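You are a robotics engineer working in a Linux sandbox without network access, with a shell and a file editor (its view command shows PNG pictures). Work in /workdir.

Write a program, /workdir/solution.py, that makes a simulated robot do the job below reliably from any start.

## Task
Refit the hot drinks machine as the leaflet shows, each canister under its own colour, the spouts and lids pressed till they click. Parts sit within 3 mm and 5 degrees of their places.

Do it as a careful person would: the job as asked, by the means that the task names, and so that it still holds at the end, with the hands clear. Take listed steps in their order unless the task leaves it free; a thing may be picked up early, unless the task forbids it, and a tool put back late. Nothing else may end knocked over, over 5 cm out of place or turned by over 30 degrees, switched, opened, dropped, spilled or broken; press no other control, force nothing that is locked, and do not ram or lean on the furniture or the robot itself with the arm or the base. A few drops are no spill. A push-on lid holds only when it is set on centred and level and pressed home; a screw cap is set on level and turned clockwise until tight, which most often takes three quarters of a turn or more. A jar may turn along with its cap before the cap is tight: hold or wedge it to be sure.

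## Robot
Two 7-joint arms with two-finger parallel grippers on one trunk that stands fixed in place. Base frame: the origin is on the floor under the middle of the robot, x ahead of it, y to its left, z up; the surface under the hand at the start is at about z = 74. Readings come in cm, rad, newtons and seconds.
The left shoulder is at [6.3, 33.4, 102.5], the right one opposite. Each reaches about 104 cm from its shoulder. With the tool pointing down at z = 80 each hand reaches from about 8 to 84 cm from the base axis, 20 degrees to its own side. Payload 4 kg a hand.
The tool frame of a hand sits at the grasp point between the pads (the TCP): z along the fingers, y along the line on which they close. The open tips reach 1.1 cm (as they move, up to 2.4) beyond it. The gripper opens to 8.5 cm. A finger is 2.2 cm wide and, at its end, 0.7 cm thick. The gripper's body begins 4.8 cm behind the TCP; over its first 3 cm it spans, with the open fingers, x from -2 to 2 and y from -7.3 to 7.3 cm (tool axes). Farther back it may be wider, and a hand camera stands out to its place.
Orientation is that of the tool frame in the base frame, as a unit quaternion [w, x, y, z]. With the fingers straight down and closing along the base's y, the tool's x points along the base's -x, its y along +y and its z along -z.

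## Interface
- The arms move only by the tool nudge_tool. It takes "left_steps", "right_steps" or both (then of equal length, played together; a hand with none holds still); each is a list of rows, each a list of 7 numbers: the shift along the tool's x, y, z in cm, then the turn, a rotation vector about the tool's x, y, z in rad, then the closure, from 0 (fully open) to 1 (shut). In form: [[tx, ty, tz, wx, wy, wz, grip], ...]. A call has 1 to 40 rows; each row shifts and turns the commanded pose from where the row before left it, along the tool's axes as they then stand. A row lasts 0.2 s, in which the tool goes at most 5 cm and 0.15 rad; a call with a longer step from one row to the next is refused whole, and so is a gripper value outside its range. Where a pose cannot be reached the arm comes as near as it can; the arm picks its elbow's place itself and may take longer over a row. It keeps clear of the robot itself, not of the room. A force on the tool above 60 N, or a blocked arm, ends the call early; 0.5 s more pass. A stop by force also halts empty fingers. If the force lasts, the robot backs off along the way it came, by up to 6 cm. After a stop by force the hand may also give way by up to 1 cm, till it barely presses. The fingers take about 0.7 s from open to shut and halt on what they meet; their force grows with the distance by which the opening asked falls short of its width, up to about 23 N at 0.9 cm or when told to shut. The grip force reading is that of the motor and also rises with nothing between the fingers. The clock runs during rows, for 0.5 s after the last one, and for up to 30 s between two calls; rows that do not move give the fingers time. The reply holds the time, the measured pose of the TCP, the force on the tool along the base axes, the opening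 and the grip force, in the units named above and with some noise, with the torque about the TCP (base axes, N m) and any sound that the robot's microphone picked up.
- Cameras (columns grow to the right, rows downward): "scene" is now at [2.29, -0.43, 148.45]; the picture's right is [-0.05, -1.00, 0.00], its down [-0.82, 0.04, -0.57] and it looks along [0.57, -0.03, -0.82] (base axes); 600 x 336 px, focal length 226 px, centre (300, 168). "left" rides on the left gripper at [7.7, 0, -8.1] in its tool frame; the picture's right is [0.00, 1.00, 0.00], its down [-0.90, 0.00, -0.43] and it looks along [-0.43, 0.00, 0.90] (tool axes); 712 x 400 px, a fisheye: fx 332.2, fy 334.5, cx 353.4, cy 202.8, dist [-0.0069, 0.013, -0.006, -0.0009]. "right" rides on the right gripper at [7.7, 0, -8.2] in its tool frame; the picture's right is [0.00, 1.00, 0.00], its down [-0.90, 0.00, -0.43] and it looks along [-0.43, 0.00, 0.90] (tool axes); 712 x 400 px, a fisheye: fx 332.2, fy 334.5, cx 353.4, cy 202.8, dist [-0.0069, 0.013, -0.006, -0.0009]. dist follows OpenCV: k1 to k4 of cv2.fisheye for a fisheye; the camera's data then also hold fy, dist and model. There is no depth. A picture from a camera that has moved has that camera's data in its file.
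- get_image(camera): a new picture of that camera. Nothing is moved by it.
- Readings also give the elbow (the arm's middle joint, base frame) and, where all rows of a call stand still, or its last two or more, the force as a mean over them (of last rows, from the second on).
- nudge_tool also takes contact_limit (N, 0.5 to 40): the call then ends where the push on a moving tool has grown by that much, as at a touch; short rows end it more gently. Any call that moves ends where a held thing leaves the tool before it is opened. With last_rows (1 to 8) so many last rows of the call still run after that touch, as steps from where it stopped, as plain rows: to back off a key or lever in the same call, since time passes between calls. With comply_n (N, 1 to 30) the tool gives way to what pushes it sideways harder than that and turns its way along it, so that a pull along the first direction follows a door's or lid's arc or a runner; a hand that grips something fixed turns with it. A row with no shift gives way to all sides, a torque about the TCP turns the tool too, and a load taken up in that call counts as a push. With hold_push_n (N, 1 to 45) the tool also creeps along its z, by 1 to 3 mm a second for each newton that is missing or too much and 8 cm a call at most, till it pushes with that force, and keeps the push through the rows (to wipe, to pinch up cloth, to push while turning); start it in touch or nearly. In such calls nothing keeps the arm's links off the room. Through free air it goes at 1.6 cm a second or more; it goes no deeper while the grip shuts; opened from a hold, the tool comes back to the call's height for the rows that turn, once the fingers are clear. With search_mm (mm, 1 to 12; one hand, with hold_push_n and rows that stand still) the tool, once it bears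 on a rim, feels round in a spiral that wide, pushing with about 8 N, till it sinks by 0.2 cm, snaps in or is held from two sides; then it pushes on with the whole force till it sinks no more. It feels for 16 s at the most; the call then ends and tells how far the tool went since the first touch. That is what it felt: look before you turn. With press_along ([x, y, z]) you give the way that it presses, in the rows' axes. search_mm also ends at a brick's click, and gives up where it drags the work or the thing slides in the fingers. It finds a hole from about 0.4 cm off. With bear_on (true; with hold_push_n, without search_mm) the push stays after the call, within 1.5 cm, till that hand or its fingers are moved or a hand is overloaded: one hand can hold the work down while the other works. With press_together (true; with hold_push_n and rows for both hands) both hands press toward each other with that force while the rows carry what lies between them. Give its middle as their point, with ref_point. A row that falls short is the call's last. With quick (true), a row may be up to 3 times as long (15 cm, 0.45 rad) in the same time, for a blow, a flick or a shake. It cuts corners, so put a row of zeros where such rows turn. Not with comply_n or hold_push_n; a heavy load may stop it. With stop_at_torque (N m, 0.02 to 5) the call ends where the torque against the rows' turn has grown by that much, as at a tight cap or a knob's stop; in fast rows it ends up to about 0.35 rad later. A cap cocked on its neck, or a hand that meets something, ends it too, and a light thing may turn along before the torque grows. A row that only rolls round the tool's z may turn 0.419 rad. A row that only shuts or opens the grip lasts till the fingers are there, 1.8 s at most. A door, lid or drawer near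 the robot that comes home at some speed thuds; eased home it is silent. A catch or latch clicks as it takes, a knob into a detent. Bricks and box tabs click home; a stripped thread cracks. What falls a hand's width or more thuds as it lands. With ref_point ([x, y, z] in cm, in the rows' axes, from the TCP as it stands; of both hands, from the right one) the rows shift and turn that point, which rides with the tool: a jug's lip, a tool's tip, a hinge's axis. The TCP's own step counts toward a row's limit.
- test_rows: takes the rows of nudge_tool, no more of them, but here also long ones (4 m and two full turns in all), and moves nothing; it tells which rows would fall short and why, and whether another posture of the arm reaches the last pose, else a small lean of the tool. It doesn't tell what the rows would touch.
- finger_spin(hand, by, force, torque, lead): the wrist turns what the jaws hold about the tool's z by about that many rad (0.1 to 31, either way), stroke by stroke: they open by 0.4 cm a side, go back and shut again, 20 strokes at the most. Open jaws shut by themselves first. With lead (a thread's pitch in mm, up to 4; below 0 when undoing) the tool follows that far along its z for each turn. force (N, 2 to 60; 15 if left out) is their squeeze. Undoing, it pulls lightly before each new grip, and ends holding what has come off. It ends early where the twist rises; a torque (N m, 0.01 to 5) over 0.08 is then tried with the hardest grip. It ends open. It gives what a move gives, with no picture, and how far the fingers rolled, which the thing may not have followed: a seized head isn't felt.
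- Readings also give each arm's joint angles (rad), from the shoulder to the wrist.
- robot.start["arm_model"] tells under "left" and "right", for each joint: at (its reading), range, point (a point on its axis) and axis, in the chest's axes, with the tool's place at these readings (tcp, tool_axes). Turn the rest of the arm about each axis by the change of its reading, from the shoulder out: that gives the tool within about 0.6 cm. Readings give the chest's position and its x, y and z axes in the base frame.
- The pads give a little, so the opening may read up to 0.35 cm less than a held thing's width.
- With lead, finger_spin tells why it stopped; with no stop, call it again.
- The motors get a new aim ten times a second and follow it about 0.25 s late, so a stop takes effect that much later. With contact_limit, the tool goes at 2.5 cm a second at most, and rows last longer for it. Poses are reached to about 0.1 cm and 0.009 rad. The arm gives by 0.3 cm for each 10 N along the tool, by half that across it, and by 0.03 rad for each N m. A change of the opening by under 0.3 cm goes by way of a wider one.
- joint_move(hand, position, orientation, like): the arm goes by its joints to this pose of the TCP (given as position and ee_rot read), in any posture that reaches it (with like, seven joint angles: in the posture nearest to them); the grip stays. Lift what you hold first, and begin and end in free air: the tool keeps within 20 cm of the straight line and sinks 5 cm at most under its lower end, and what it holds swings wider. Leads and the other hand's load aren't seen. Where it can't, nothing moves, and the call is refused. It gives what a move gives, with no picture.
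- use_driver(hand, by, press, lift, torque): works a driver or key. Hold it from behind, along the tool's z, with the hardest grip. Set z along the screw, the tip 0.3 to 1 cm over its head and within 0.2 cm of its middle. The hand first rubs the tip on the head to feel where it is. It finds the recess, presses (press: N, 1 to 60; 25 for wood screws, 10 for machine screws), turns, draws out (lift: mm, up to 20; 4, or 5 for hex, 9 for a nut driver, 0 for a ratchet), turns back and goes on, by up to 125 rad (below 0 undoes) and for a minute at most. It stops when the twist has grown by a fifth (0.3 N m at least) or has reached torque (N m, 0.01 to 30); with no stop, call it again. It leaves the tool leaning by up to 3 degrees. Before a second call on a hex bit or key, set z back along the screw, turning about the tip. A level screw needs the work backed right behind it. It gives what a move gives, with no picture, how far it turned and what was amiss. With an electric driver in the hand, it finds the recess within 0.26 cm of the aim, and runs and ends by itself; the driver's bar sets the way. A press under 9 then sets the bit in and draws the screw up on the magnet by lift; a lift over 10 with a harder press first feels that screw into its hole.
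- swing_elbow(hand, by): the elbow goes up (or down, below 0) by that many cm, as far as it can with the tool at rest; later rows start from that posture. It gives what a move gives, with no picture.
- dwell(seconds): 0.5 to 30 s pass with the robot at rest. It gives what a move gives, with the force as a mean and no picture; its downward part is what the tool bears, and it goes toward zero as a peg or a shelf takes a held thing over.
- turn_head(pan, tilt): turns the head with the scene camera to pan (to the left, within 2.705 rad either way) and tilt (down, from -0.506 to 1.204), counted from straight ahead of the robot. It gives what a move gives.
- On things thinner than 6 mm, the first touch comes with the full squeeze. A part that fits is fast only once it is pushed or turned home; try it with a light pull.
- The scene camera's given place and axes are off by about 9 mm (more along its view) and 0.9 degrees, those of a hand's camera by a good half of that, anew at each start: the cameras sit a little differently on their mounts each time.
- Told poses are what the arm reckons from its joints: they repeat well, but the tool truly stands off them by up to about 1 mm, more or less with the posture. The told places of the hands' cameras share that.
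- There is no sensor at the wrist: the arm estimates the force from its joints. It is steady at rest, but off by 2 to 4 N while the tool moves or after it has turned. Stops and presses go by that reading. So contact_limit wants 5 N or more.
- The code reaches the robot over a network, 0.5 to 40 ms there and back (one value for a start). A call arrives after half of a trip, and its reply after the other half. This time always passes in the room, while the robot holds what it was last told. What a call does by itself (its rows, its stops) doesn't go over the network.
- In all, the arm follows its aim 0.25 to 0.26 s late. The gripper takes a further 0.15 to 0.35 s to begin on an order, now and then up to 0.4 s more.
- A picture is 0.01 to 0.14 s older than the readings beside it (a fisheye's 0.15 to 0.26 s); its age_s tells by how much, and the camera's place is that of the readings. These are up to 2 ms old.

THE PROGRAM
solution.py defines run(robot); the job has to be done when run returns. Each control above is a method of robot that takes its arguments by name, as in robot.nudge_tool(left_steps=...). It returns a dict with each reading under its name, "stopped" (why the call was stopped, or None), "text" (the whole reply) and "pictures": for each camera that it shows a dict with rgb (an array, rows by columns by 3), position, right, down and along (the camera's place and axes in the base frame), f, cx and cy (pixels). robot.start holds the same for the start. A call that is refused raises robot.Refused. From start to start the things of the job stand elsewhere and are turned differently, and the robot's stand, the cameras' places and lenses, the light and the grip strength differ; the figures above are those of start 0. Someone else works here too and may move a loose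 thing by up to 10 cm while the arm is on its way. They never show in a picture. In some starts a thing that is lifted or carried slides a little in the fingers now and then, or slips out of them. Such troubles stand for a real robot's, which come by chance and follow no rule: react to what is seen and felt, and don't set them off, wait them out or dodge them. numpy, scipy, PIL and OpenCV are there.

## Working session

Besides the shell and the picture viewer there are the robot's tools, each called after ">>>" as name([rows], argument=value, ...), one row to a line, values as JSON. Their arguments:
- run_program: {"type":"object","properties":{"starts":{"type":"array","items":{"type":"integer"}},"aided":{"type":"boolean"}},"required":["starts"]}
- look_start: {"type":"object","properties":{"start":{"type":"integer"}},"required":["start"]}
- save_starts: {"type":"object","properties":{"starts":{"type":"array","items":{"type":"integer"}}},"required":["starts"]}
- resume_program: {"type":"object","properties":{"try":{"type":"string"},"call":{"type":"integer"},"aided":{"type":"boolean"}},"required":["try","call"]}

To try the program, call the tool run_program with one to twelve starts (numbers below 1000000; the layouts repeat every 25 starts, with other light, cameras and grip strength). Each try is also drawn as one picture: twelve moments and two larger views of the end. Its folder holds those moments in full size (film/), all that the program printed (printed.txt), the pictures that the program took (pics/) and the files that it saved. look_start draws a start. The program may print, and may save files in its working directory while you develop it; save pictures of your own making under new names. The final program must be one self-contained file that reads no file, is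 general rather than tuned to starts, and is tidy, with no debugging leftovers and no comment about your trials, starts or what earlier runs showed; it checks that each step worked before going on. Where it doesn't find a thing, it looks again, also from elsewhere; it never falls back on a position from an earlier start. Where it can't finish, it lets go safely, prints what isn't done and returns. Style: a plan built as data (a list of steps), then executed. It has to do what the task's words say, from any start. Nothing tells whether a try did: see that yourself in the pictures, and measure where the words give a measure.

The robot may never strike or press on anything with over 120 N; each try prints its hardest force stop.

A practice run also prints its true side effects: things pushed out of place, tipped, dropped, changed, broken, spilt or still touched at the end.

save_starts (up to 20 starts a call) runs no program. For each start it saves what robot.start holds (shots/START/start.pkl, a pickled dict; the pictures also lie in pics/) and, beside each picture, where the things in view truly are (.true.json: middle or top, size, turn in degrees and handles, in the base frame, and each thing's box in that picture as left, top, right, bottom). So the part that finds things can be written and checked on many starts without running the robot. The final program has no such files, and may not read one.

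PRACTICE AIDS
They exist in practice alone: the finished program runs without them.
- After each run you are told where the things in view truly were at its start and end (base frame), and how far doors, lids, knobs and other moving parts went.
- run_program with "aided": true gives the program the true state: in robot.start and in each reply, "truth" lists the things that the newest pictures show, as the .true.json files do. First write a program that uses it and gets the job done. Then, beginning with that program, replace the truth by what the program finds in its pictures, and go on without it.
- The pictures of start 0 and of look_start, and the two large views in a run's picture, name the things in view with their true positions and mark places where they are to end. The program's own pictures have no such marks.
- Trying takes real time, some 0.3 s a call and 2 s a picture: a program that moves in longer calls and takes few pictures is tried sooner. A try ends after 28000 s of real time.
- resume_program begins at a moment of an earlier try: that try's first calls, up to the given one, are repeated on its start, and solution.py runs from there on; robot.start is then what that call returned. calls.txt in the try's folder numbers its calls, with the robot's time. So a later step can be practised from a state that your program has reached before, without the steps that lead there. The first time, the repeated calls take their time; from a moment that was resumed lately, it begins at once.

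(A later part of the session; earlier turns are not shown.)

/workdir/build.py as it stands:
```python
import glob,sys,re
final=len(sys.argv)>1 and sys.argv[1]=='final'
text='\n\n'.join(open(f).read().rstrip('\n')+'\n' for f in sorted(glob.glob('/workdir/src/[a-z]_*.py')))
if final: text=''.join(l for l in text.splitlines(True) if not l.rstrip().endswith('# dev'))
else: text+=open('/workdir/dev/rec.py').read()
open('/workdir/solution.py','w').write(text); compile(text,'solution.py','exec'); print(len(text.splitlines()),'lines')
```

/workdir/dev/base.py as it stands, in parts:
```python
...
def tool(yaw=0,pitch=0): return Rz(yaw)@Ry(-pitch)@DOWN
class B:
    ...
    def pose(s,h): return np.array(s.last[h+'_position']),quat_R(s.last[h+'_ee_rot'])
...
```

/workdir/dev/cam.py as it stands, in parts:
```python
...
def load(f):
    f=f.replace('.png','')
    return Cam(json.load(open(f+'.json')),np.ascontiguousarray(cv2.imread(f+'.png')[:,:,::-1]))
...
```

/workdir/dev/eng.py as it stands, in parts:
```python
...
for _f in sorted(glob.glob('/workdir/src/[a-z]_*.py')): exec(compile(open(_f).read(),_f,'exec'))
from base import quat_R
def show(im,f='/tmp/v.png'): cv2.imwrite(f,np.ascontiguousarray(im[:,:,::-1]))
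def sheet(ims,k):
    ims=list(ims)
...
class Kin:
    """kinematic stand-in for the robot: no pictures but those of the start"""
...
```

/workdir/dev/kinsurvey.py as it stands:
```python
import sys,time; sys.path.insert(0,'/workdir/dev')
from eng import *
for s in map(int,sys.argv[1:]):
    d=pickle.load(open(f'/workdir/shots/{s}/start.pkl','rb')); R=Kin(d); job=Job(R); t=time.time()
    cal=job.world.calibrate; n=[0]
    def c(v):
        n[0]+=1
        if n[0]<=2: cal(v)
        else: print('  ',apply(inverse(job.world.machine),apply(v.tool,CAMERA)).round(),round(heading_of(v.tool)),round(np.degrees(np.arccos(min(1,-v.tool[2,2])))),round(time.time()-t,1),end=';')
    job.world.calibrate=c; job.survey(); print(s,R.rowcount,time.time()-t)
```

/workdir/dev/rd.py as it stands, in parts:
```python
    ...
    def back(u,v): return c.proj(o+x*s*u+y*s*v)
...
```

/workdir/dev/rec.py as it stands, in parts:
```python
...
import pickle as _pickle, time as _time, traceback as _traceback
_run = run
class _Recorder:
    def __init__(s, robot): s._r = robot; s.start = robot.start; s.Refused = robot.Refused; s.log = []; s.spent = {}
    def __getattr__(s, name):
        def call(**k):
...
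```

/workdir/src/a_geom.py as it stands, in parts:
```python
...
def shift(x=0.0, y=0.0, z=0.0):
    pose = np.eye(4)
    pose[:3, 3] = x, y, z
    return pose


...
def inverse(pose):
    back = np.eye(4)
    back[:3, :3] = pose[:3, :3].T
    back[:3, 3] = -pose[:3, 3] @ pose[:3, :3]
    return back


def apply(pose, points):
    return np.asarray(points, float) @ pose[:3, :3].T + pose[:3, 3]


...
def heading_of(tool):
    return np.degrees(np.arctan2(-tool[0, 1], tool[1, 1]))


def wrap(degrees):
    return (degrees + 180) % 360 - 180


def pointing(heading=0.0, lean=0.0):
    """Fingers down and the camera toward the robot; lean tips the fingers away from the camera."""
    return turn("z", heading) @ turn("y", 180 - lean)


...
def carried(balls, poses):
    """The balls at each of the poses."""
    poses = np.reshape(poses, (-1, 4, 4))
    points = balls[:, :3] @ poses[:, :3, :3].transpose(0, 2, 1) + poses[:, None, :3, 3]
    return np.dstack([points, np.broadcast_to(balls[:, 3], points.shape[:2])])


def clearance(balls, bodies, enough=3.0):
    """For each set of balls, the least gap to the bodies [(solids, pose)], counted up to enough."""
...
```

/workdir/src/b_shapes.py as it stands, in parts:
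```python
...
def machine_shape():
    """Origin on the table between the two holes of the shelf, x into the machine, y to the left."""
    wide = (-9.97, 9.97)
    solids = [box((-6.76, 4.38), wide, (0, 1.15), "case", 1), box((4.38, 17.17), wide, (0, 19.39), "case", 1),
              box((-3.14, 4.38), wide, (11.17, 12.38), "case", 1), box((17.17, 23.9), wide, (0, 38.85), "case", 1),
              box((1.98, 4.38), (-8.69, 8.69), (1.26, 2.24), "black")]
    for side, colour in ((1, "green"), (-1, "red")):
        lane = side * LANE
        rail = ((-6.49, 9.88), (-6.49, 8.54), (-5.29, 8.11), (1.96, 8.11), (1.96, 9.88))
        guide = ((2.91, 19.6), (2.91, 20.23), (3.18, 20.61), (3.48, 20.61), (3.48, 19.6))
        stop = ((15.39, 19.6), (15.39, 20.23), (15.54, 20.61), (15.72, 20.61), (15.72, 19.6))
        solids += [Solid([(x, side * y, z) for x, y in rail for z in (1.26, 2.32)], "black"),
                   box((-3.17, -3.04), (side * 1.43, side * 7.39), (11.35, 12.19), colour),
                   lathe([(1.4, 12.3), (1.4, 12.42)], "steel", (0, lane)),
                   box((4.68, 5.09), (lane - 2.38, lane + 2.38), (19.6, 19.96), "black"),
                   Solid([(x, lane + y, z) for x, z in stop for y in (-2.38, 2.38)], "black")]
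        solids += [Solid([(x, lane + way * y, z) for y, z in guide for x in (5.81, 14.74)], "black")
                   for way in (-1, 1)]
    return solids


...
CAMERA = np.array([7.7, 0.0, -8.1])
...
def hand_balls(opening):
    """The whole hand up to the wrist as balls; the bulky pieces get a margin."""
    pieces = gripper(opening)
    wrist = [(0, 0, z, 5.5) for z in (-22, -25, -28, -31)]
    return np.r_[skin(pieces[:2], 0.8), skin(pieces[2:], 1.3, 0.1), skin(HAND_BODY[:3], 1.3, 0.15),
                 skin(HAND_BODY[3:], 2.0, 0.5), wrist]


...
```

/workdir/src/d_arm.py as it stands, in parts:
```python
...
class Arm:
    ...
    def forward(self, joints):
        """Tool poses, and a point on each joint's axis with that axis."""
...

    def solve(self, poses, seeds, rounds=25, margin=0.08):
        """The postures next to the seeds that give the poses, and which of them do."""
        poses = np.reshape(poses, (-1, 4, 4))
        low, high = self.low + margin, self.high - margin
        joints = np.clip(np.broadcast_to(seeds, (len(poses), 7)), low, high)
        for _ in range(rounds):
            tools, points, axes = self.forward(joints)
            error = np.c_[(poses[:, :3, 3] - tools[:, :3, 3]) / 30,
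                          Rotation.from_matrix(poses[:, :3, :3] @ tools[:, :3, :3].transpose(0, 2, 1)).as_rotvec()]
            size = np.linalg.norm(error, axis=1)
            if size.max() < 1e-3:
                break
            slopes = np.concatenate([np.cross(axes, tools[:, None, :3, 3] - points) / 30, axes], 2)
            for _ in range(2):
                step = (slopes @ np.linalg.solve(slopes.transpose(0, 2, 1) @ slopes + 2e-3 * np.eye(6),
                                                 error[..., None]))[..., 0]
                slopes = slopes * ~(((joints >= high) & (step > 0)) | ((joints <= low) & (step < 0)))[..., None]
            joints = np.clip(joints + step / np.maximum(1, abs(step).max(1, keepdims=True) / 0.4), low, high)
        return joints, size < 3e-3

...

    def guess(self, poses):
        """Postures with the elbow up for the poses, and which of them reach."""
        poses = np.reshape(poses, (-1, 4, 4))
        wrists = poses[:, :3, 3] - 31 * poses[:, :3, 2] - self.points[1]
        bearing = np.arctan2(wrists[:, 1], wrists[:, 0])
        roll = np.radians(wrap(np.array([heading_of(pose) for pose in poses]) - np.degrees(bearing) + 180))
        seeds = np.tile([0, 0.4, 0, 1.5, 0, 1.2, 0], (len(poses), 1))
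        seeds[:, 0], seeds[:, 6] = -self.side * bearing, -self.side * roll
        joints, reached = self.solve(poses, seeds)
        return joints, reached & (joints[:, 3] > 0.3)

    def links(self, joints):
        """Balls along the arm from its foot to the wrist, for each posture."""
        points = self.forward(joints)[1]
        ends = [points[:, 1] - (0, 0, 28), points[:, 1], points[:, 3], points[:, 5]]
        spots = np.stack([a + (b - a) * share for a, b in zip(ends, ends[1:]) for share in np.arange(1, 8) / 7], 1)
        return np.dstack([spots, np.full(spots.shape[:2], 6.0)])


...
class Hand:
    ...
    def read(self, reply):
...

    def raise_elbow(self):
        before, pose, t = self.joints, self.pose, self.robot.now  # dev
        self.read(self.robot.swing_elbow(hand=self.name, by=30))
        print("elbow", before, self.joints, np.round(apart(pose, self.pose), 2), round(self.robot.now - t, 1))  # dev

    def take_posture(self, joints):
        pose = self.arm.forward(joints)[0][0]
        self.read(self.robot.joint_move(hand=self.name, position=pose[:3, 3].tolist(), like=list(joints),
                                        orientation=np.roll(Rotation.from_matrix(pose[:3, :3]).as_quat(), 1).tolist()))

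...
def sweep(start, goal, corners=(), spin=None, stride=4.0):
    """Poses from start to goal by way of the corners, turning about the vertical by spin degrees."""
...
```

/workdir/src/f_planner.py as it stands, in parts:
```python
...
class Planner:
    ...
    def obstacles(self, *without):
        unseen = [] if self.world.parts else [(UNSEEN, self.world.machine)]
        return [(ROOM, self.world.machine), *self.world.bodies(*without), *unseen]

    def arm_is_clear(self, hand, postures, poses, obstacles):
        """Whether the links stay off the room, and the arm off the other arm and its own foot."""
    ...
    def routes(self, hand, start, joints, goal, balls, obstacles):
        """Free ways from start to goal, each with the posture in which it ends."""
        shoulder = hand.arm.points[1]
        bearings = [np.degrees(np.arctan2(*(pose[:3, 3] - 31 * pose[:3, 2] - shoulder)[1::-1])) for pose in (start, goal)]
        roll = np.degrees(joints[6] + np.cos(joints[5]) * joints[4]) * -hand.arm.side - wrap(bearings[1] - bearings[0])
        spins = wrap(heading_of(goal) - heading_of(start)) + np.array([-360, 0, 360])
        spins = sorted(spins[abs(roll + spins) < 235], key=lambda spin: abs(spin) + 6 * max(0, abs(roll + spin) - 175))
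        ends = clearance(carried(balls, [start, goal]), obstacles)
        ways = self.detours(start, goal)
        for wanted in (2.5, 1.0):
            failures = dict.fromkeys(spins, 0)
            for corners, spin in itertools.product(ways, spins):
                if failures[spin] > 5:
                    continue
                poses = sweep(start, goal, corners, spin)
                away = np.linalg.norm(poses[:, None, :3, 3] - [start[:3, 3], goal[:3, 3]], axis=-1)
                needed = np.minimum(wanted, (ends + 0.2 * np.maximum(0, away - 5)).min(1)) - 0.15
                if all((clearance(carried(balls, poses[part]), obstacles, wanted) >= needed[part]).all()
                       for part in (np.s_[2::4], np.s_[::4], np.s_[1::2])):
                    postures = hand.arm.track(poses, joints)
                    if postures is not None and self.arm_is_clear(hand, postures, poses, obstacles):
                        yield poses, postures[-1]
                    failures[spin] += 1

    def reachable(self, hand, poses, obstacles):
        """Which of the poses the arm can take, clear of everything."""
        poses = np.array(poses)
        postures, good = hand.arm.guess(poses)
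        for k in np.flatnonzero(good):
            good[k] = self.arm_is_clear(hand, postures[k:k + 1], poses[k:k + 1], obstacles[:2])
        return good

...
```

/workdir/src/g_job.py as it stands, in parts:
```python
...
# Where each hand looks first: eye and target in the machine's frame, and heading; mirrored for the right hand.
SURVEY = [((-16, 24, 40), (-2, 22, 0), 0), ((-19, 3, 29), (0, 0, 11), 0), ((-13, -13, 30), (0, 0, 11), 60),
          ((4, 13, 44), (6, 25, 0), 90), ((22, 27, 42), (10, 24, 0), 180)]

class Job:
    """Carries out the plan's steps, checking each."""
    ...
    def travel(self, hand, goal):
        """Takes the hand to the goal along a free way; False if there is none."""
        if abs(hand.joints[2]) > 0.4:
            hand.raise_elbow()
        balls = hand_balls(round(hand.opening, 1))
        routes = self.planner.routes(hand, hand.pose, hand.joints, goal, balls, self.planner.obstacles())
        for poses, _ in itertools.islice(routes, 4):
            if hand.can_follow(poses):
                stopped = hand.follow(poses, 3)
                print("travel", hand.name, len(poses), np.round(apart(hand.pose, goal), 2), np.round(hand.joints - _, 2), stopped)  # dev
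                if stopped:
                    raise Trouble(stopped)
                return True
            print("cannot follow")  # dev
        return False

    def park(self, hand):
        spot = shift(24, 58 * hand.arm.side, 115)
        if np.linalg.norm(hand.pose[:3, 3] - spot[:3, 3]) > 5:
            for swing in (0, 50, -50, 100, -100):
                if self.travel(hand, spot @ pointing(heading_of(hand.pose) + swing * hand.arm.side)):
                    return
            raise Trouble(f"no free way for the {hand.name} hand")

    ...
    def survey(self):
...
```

```bash
cd /workdir; python3 - <<'E'
import re
def sub(p,a,b,n=1):
    s=open(p).read(); assert a in s,(p,a); open(p,'w').write(s.replace(a,b))
p='/workdir/src/d_arm.py'
sub(p,'def solve(self, poses, seeds, rounds=25, margin=0.08):','def solve(self, poses, seeds, rounds, margin, ease=np.ones(7)):')
sub(p,'''/ 30, axes], 2)
''','''/ 30, axes], 2) * ease[:, None]
''')
sub(p,'''                step = (slopes @ np.linalg.solve(slopes.transpose(0, 2, 1) @ slopes + 2e-3 * np.eye(6),
                                                 error[..., None]))[..., 0]''','''                step = ease * (slopes @ np.linalg.solve(slopes.transpose(0, 2, 1) @ slopes + 2e-3 * np.eye(6),
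                                                        error[..., None]))[..., 0]''')
s=open(p).read(); i=s.index('    def guess('); j=s.index('    def links(')
s=s[:i]+'''    def bearing(self, poses):
        """The direction from the shoulder to the wrist, in degrees."""
        wrists = poses[..., :3, 3] - 31 * poses[..., :3, 2] - self.points[1]
        return np.degrees(np.arctan2(wrists[..., 1], wrists[..., 0]))

    def roll(self, poses, joints=None):
        """How far the tool is wound from the middle of its range; given a posture, on that one's side."""
        roll = wrap(heading_of(poses) - self.bearing(poses) + 180)
        if joints is not None:
            now = -self.side * np.degrees(joints[6] + joints[4] * np.cos(joints[5]))
            roll = now + wrap(roll - now)
        return roll

    def guess(self, poses, joints=None):
        """Postures with the elbow up for the poses, and which of them reach."""
        poses = np.reshape(poses, (-1, 4, 4))
        seeds = np.tile([0, 0.4, 0, 1.5, 0, 1.2, 0], (len(poses), 1))
        seeds[:, [0, 6]] = -self.side * np.radians(np.c_[self.bearing(poses), self.roll(poses, joints)])
        postures, reached = self.solve(poses, seeds, 30, 0.07, np.array([1, 1, 0.35, 1, 1, 1, 1]))
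        return postures, reached & (postures[:, 3] > 0.3)

'''+s[j:]
i=s.index('    def raise_elbow('); j=s.index('    def take_posture(')
s=s[:i]+s[j:]
open(p,'w').write(s)
sub('/workdir/src/a_geom.py','np.arctan2(-tool[0, 1], tool[1, 1])','np.arctan2(-tool[..., 0, 1], tool[..., 1, 1])')
p='/workdir/src/f_planner.py'
s=open(p).read(); i=s.index('        shoulder = hand.arm.points[1]'); j=s.index('        ends = clearance(')
s=s[:i]+'''        roll = hand.arm.roll(start, joints) - wrap(hand.arm.bearing(goal) - hand.arm.bearing(start))
        spins = wrap(heading_of(goal) - heading_of(start)) + np.array([-360, 0, 360])
        spins = sorted(spins[abs(roll + spins) < 215], key=lambda spin: abs(spin) + 15 * max(0, abs(roll + spin) - 175))
'''+s[j:]
s=s.replace('''    def reachable(''','''    def better_posture(self, hand, balls, obstacles):
        """The posture with the elbow up, if the arm has wandered far from it and has room to go back."""
        (best,), (reached,) = hand.arm.guess(hand.pose, hand.joints)
        if reached and abs(hand.joints[2]) > abs(best[2]) + 0.5:
            postures = np.linspace(hand.joints, best, 12)
            poses = hand.arm.forward(postures)[0]
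            gaps = clearance(carried(balls, poses), obstacles)
            if gaps.min() > 2 and self.arm_is_clear(hand, postures, poses, obstacles):
                return best
        return None

    def reachable(''')
open(p,'w').write(s)
p='/workdir/src/g_job.py'
sub(p,'''        if abs(hand.joints[2]) > 0.4:
            hand.raise_elbow()
        balls = hand_balls(round(hand.opening, 1))
''','''        balls = hand_balls(round(hand.opening, 1))
        posture = self.planner.better_posture(hand, balls, self.planner.obstacles())
        if posture is not None:
            note("posture", hand.joints, posture)  # dev
            hand.take_posture(posture)
''')
sub(p,'''        spot = shift(24, 58 * hand.arm.side, 115)
        if np.linalg.norm(hand.pose[:3, 3] - spot[:3, 3]) > 5:
            for swing in (0, 50, -50, 100, -100):
                if self.travel(hand, spot @ pointing(heading_of(hand.pose) + swing * hand.arm.side)):
''','''        spot = shift(28, 66 * hand.arm.side, 110)
        if np.linalg.norm(hand.pose[:3, 3] - spot[:3, 3]) > 5:
            roll = np.clip(hand.arm.roll(hand.pose, hand.joints), -150, 150)
            for share in (1, 0.6, 0):
                if self.travel(hand, spot @ pointing(hand.arm.bearing(spot) + share * roll - 180)):
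''')
sub(p,'''((-13, -13, 30), (0, 0, 11), 60)''','''((-14, -15, 24), (0, 0, 14), 55)''')
sub(p,'''((4, 13, 44), (6, 25, 0), 90), ((22, 27, 42), (10, 24, 0), 180)''','''((2, 5, 48), (5, 17, 0), 90), ((22, 25, 44), (10, 22, 0), 180)''')
for f in ('e_world','g_job'):
    p=f'/workdir/src/{f}.py'; s=open(p).read(); s=re.sub(r'print\((.*)# dev',r'note(\1# dev',s); open(p,'w').write(s)
sub('/workdir/src/b_shapes.py','(4.38, 17.17)','(4.38, 16.95)'); sub('/workdir/src/b_shapes.py','(17.17, 23.9)','(16.95, 24.1)')
sub('/workdir/dev/rec.py','_run = run\n','''_run = run
def note(*a):
    with open('notes.txt', 'a') as f: print('%4.0f #%d' % (RECORDER.now, len(RECORDER.log)), *a, file=f)
''')
sub('/workdir/dev/eng.py','from base import quat_R\n','from base import quat_R\ndef note(*a): print(*a)\n')
E
cat > /tmp/t.py <<'E'
import sys,time; sys.path.insert(0,'/workdir/dev')
import eng
from eng import *
eng.note=lambda *a: print('P',end=' ') if a[0]=='posture' else None
for s in map(int,sys.argv[1:]):
    d=pickle.load(open(f'/workdir/shots/{s}/start.pkl','rb')); R=Kin(d); job=Job(R); t=time.time()
    cal=job.world.calibrate; n=[0]
    def c(v):
        n[0]+=1
        if n[0]<=2: cal(v)
        else: print(*apply(inverse(job.world.machine),apply(v.tool,CAMERA)).round().astype(int),'h%d l%d'%(round(heading_of(v.tool)),round(np.degrees(np.arccos(min(1,-v.tool[2,2]))))),end='; ')
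    job.world.calibrate=c; job.survey(); print('=>',s,n[0]-2,R.rowcount,round(time.time()-t),'j3 %.1f'%max(abs(q[2]) for h,P,q in R.trace))
E
cp /tmp/t.py dev/kinsurvey.py; (OMP_NUM_THREADS=1 python3 /tmp/t.py `seq 0 12` > /tmp/o1 2>&1 &  OMP_NUM_THREADS=1 python3 /tmp/t.py `seq 13 24` >/tmp/o2 2>&1; wait); cat /tmp/o1 /tmp/o2
```

```text
-16 24 40 h0 l0; -19 3 29 h0 l20; -14 -15 24 h55 l40; 2 5 48 h90 l0; 22 25 44 h-180 l0; P -16 -24 40 h0 l0; P -19 -3 29 h0 l20; -14 15 24 h-55 l40; 2 -5 48 h-90 l0; 22 -25 44 h-180 l0; => 0 10 163 3 j3 1.0
P -16 24 40 h0 l0; -19 3 29 h0 l20; -14 -15 24 h55 l40; 2 5 48 h90 l0; 22 25 44 h-180 l0; -16 -24 40 h0 l0; -19 -3 29 h0 l20; -14 15 24 h-55 l40; 2 -5 48 h-90 l0; 22 -25 44 h-180 l0; => 1 10 164 2 j3 1.0
P -16 24 40 h0 l0; P -19 3 29 h0 l20; -14 -15 24 h55 l40; P 2 5 48 h90 l0; 22 25 44 h180 l0; P P -16 -24 40 h0 l0; P -19 -3 29 h0 l20; -17 7 24 h-55 l40; 2 -5 48 h-90 l0; 22 -25 44 h180 l0; => 2 10 210 2 j3 1.0
-16 24 40 h0 l0; -19 3 29 h0 l20; P -14 -15 24 h55 l40; 2 5 48 h90 l0; 14 23 44 h-180 l20; P -16 -24 40 h0 l0; P -19 -3 29 h0 l20; -20 0 24 h-30 l40; -3 -11 48 h-90 l20; 15 -28 44 h-180 l20; => 3 10 219 3 j3 1.1
-16 24 40 h0 l0; P -19 3 29 h0 l20; P -14 -15 24 h55 l40; 2 5 48 h90 l0; 14 24 44 h-180 l20; P P -16 -24 40 h0 l0; P -19 -3 29 h0 l20; -18 8 24 h-30 l40; 14 -27 44 h-180 l20; => 4 9 216 3 j3 1.9
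P -16 24 40 h0 l0; -19 3 29 h0 l20; -14 -15 24 h55 l40; 2 5 48 h90 l0; 22 25 44 h180 l0; P -16 -24 40 h0 l0; P -19 -3 29 h0 l20; -14 15 24 h-55 l40; 2 -5 48 h-90 l0; 22 -25 44 h180 l0; => 5 10 161 2 j3 1.0
-16 24 40 h0 l0; -19 3 29 h0 l20; P -14 -15 24 h55 l40; 2 5 48 h90 l0; 22 25 44 h-180 l0; P P -16 -24 40 h0 l0; P -19 -3 29 h0 l20; -14 15 24 h-55 l40; 2 -5 48 h-90 l0; 22 -25 44 h-180 l0; => 6 10 165 2 j3 1.5
-16 24 40 h0 l0; P -19 3 29 h0 l20; -14 -15 24 h55 l40; P 2 5 48 h90 l0; P 22 25 44 h180 l0; P -16 -24 40 h0 l0; P -21 -11 29 h0 l20; -18 -1 34 h-55 l0; 2 -5 48 h-90 l20; 22 -25 44 h180 l20; => 7 10 199 3 j3 1.0
P -16 24 40 h0 l0; -19 3 29 h0 l20; -14 -15 24 h55 l40; 2 5 48 h90 l20; 14 26 44 h180 l20; P P -16 -24 40 h0 l0; -19 -3 29 h0 l20; P -14 15 24 h-55 l40; 2 -5 48 h-90 l0; 14 -25 44 h180 l20; => 8 10 166 2 j3 0.9
P -16 24 40 h0 l0; -19 3 29 h0 l20; -14 -15 24 h30 l40; 2 5 48 h90 l20; 14 27 44 h-180 l20; P -16 -24 40 h0 l0; -19 -3 29 h0 l20; P -14 15 24 h-55 l40; 2 -5 48 h-90 l0; 14 -25 44 h-180 l20; => 9 10 167 2 j3 1.0
P -16 24 40 h0 l0; -19 3 29 h0 l20; -14 -15 24 h55 l40; 2 5 48 h90 l0; 14 25 44 h180 l20; P -16 -24 40 h0 l0; P -19 -3 29 h0 l20; -14 15 24 h-30 l40; 2 -5 48 h-90 l20; 14 -27 44 h180 l20; => 10 10 171 2 j3 1.0
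P -16 24 40 h0 l0; -19 3 29 h0 l20; -14 -15 24 h55 l40; 2 5 48 h90 l20; 14 26 44 h180 l20; P -16 -24 40 h0 l0; -19 -3 29 h0 l20; P -14 15 24 h-55 l40; 2 -5 48 h-90 l0; 14 -25 44 h180 l20; => 11 10 166 2 j3 1.0
P -16 24 40 h0 l0; -19 3 29 h0 l20; -14 -15 24 h55 l40; 2 5 48 h90 l0; 22 25 44 h180 l0; P -16 -24 40 h0 l0; -19 -3 29 h0 l20; P -14 15 24 h-55 l40; 2 -5 48 h-90 l0; 22 -25 44 h180 l0; => 12 10 161 2 j3 1.0
-16 24 40 h0 l0; -19 3 29 h0 l20; -14 -15 24 h55 l40; 2 5 48 h90 l0; 22 25 44 h180 l0; P P -16 -24 40 h0 l0; P -19 -3 29 h0 l20; -14 15 24 h-55 l40; 2 -5 48 h-90 l0; 22 -25 44 h180 l0; => 13 10 167 2 j3 0.7
P -16 24 40 h-1 l0; -19 3 29 h-1 l20; -14 -15 24 h54 l40; 2 5 48 h89 l0; 14 26 44 h179 l20; P -16 -24 40 h-1 l0; P -19 -3 29 h-1 l20; -14 15 24 h-56 l40; 2 -5 48 h-91 l0; 14 -26 44 h179 l20; => 14 10 167 2 j3 0.8
P -16 24 40 h0 l0; -19 3 29 h0 l20; -14 -15 24 h55 l40; 2 5 48 h90 l0; 14 26 44 h-180 l20; P P -16 -24 40 h0 l0; P -19 -3 29 h0 l20; -14 15 24 h-55 l40; 2 -5 48 h-90 l0; 14 -26 44 h-180 l20; => 15 10 166 2 j3 0.7
P P -16 24 40 h0 l0; -19 3 29 h0 l20; -14 -15 24 h55 l40; 2 5 48 h90 l0; 22 25 44 h180 l0; P -16 -24 40 h0 l0; -19 -3 29 h0 l20; P -14 15 24 h-55 l40; 2 -5 48 h-90 l0; 22 -25 44 h180 l0; => 16 10 160 2 j3 1.0
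-16 24 40 h0 l0; -19 3 29 h0 l20; P -14 -15 24 h55 l40; 2 5 48 h90 l0; 22 25 44 h180 l0; P P -16 -24 40 h0 l0; P -19 -3 29 h0 l20; -14 15 24 h-55 l40; 2 -5 48 h-90 l0; 22 -25 44 h180 l0; => 17 10 163 2 j3 1.2
P -16 24 40 h-1 l0; -19 3 29 h-1 l20; -14 -15 24 h54 l40; 2 5 48 h89 l0; 14 24 44 h179 l20; P -16 -24 40 h-1 l0; P -19 -3 29 h-1 l20; -18 8 24 h-31 l40; => 18 8 167 3 j3 1.3
-16 24 40 h0 l0; -19 3 29 h0 l20; -14 -15 24 h55 l40; 2 5 48 h90 l0; 14 26 44 h180 l20; P P -16 -24 40 h0 l0; P -19 -3 29 h0 l20; -14 15 24 h-55 l40; 2 -5 48 h-90 l0; 14 -26 44 h180 l20; => 19 10 170 2 j3 0.9
P -16 24 40 h0 l0; -19 3 29 h0 l20; -20 0 24 h30 l40; -3 11 48 h90 l20; 15 29 44 h-180 l20; P -16 -24 40 h0 l0; -19 -3 29 h0 l20; P -14 15 24 h-55 l40; 2 -5 48 h-90 l0; 14 -23 44 h-180 l20; => 20 10 202 3 j3 1.5
-16 24 40 h0 l0; -19 3 29 h0 l20; -14 -15 24 h55 l40; 2 5 48 h90 l0; 22 25 44 h180 l0; P P -16 -24 40 h0 l0; P -19 -3 29 h0 l20; -14 15 24 h-55 l40; 2 -5 48 h-90 l0; 22 -25 44 h180 l0; => 21 10 166 2 j3 0.9
P -16 24 40 h0 l0; -19 3 29 h0 l20; P -14 -15 24 h55 l40; 2 5 48 h90 l0; 14 24 44 h180 l20; P P -16 -24 40 h0 l0; P -19 -3 29 h0 l20; -18 8 24 h-30 l40; 14 -27 44 h180 l20; => 22 9 169 3 j3 0.7
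P -16 24 40 h0 l0; -19 3 29 h0 l20; -14 -15 24 h55 l40; 2 5 48 h90 l0; 22 25 44 h180 l0; P -16 -24 40 h0 l0; P -19 -3 29 h0 l20; -17 7 24 h-55 l40; 2 -5 48 h-90 l0; 22 -25 44 h180 l0; => 23 10 253 3 j3 1.0
-16 24 40 h0 l0; P -19 3 29 h0 l20; P -14 -15 24 h55 l40; 2 5 48 h90 l0; 14 24 44 h180 l20; P P -16 -24 40 h0 l0; P -19 -3 29 h0 l20; -18 8 24 h-30 l40; => 24 8 136 3 j3 1.7
```

```bash
cd /workdir; cat > dev/sub.py <<'E'
def sub(p,a,b):
    p=p if p.startswith('/') else __import__('glob').glob(f'/workdir/src/{p}_*.py')[0]
    s=open(p).read(); assert a in s,(p,a); open(p,'w').write(s.replace(a,b))
def between(p,a,b,new):
    p=p if p.startswith('/') else __import__('glob').glob(f'/workdir/src/{p}_*.py')[0]
    s=open(p).read(); i=s.index(a); j=s.index(b,i+1) if b else len(s); open(p,'w').write(s[:i]+new+s[j:])
E
cd dev; python3 - <<'E'
from sub import *
between('d','    def bearing(','    def roll(','''    def wrist(self, poses):
        """The way from the shoulder to the wrist."""
        return poses[..., :3, 3] - 31 * poses[..., :3, 2] - self.points[1]

    def within_reach(self, poses):
        return abs(np.linalg.norm(self.wrist(poses), axis=-1) - 48.7) < 24.2

    def bearing(self, poses):
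        wrists = self.wrist(poses)
        return np.degrees(np.arctan2(wrists[..., 1], wrists[..., 0]))

''')
sub('f','''                poses = sweep(start, goal, corners, spin)
''','''                poses = sweep(start, goal, corners, spin)
                if not hand.arm.within_reach(poses).all():
                    continue
''')
E
OMP_NUM_THREADS=1 python3 kinsurvey.py 4 18 22 24
```

```text
-16 24 40 h0 l0; P -19 3 29 h0 l20; P -14 -15 24 h55 l40; 2 5 48 h90 l0; 14 24 44 h-180 l20; P P -16 -24 40 h0 l0; P -19 -3 29 h0 l20; -18 8 24 h-30 l40; -4 -10 48 h-90 l20; 14 -27 44 h-180 l20; => 4 10 220 2 j3 1.9
P -16 24 40 h-1 l0; -19 3 29 h-1 l20; -14 -15 24 h54 l40; 2 5 48 h89 l0; 14 24 44 h179 l20; P -16 -24 40 h-1 l0; P -19 -3 29 h-1 l20; -18 8 24 h-31 l40; -4 -11 48 h-91 l20; 15 -28 44 h179 l20; => 18 10 204 2 j3 1.3
P -16 24 40 h0 l0; -19 3 29 h0 l20; P -14 -15 24 h55 l40; 2 5 48 h90 l0; 14 24 44 h180 l20; P P -16 -24 40 h0 l0; P -19 -3 29 h0 l20; -18 8 24 h-30 l40; -4 -10 48 h-90 l20; 14 -27 44 h180 l20; => 22 10 173 2 j3 0.7
-16 24 40 h0 l0; P -19 3 29 h0 l20; P -14 -15 24 h55 l40; 2 5 48 h90 l0; 14 24 44 h180 l20; P P -16 -24 40 h0 l0; P -19 -3 29 h0 l20; -18 8 24 h-30 l40; -4 -10 48 h-90 l20; 15 -28 44 h180 l20; => 24 10 173 2 j3 1.7
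```

```bash
cd /workdir; python3 build.py; ls runs
```

```text
961 lines
002_start1
004_start0
005_start0
006_start0
007_start0
008_start0
009_start0
010_start1
010_start18
010_start7
```

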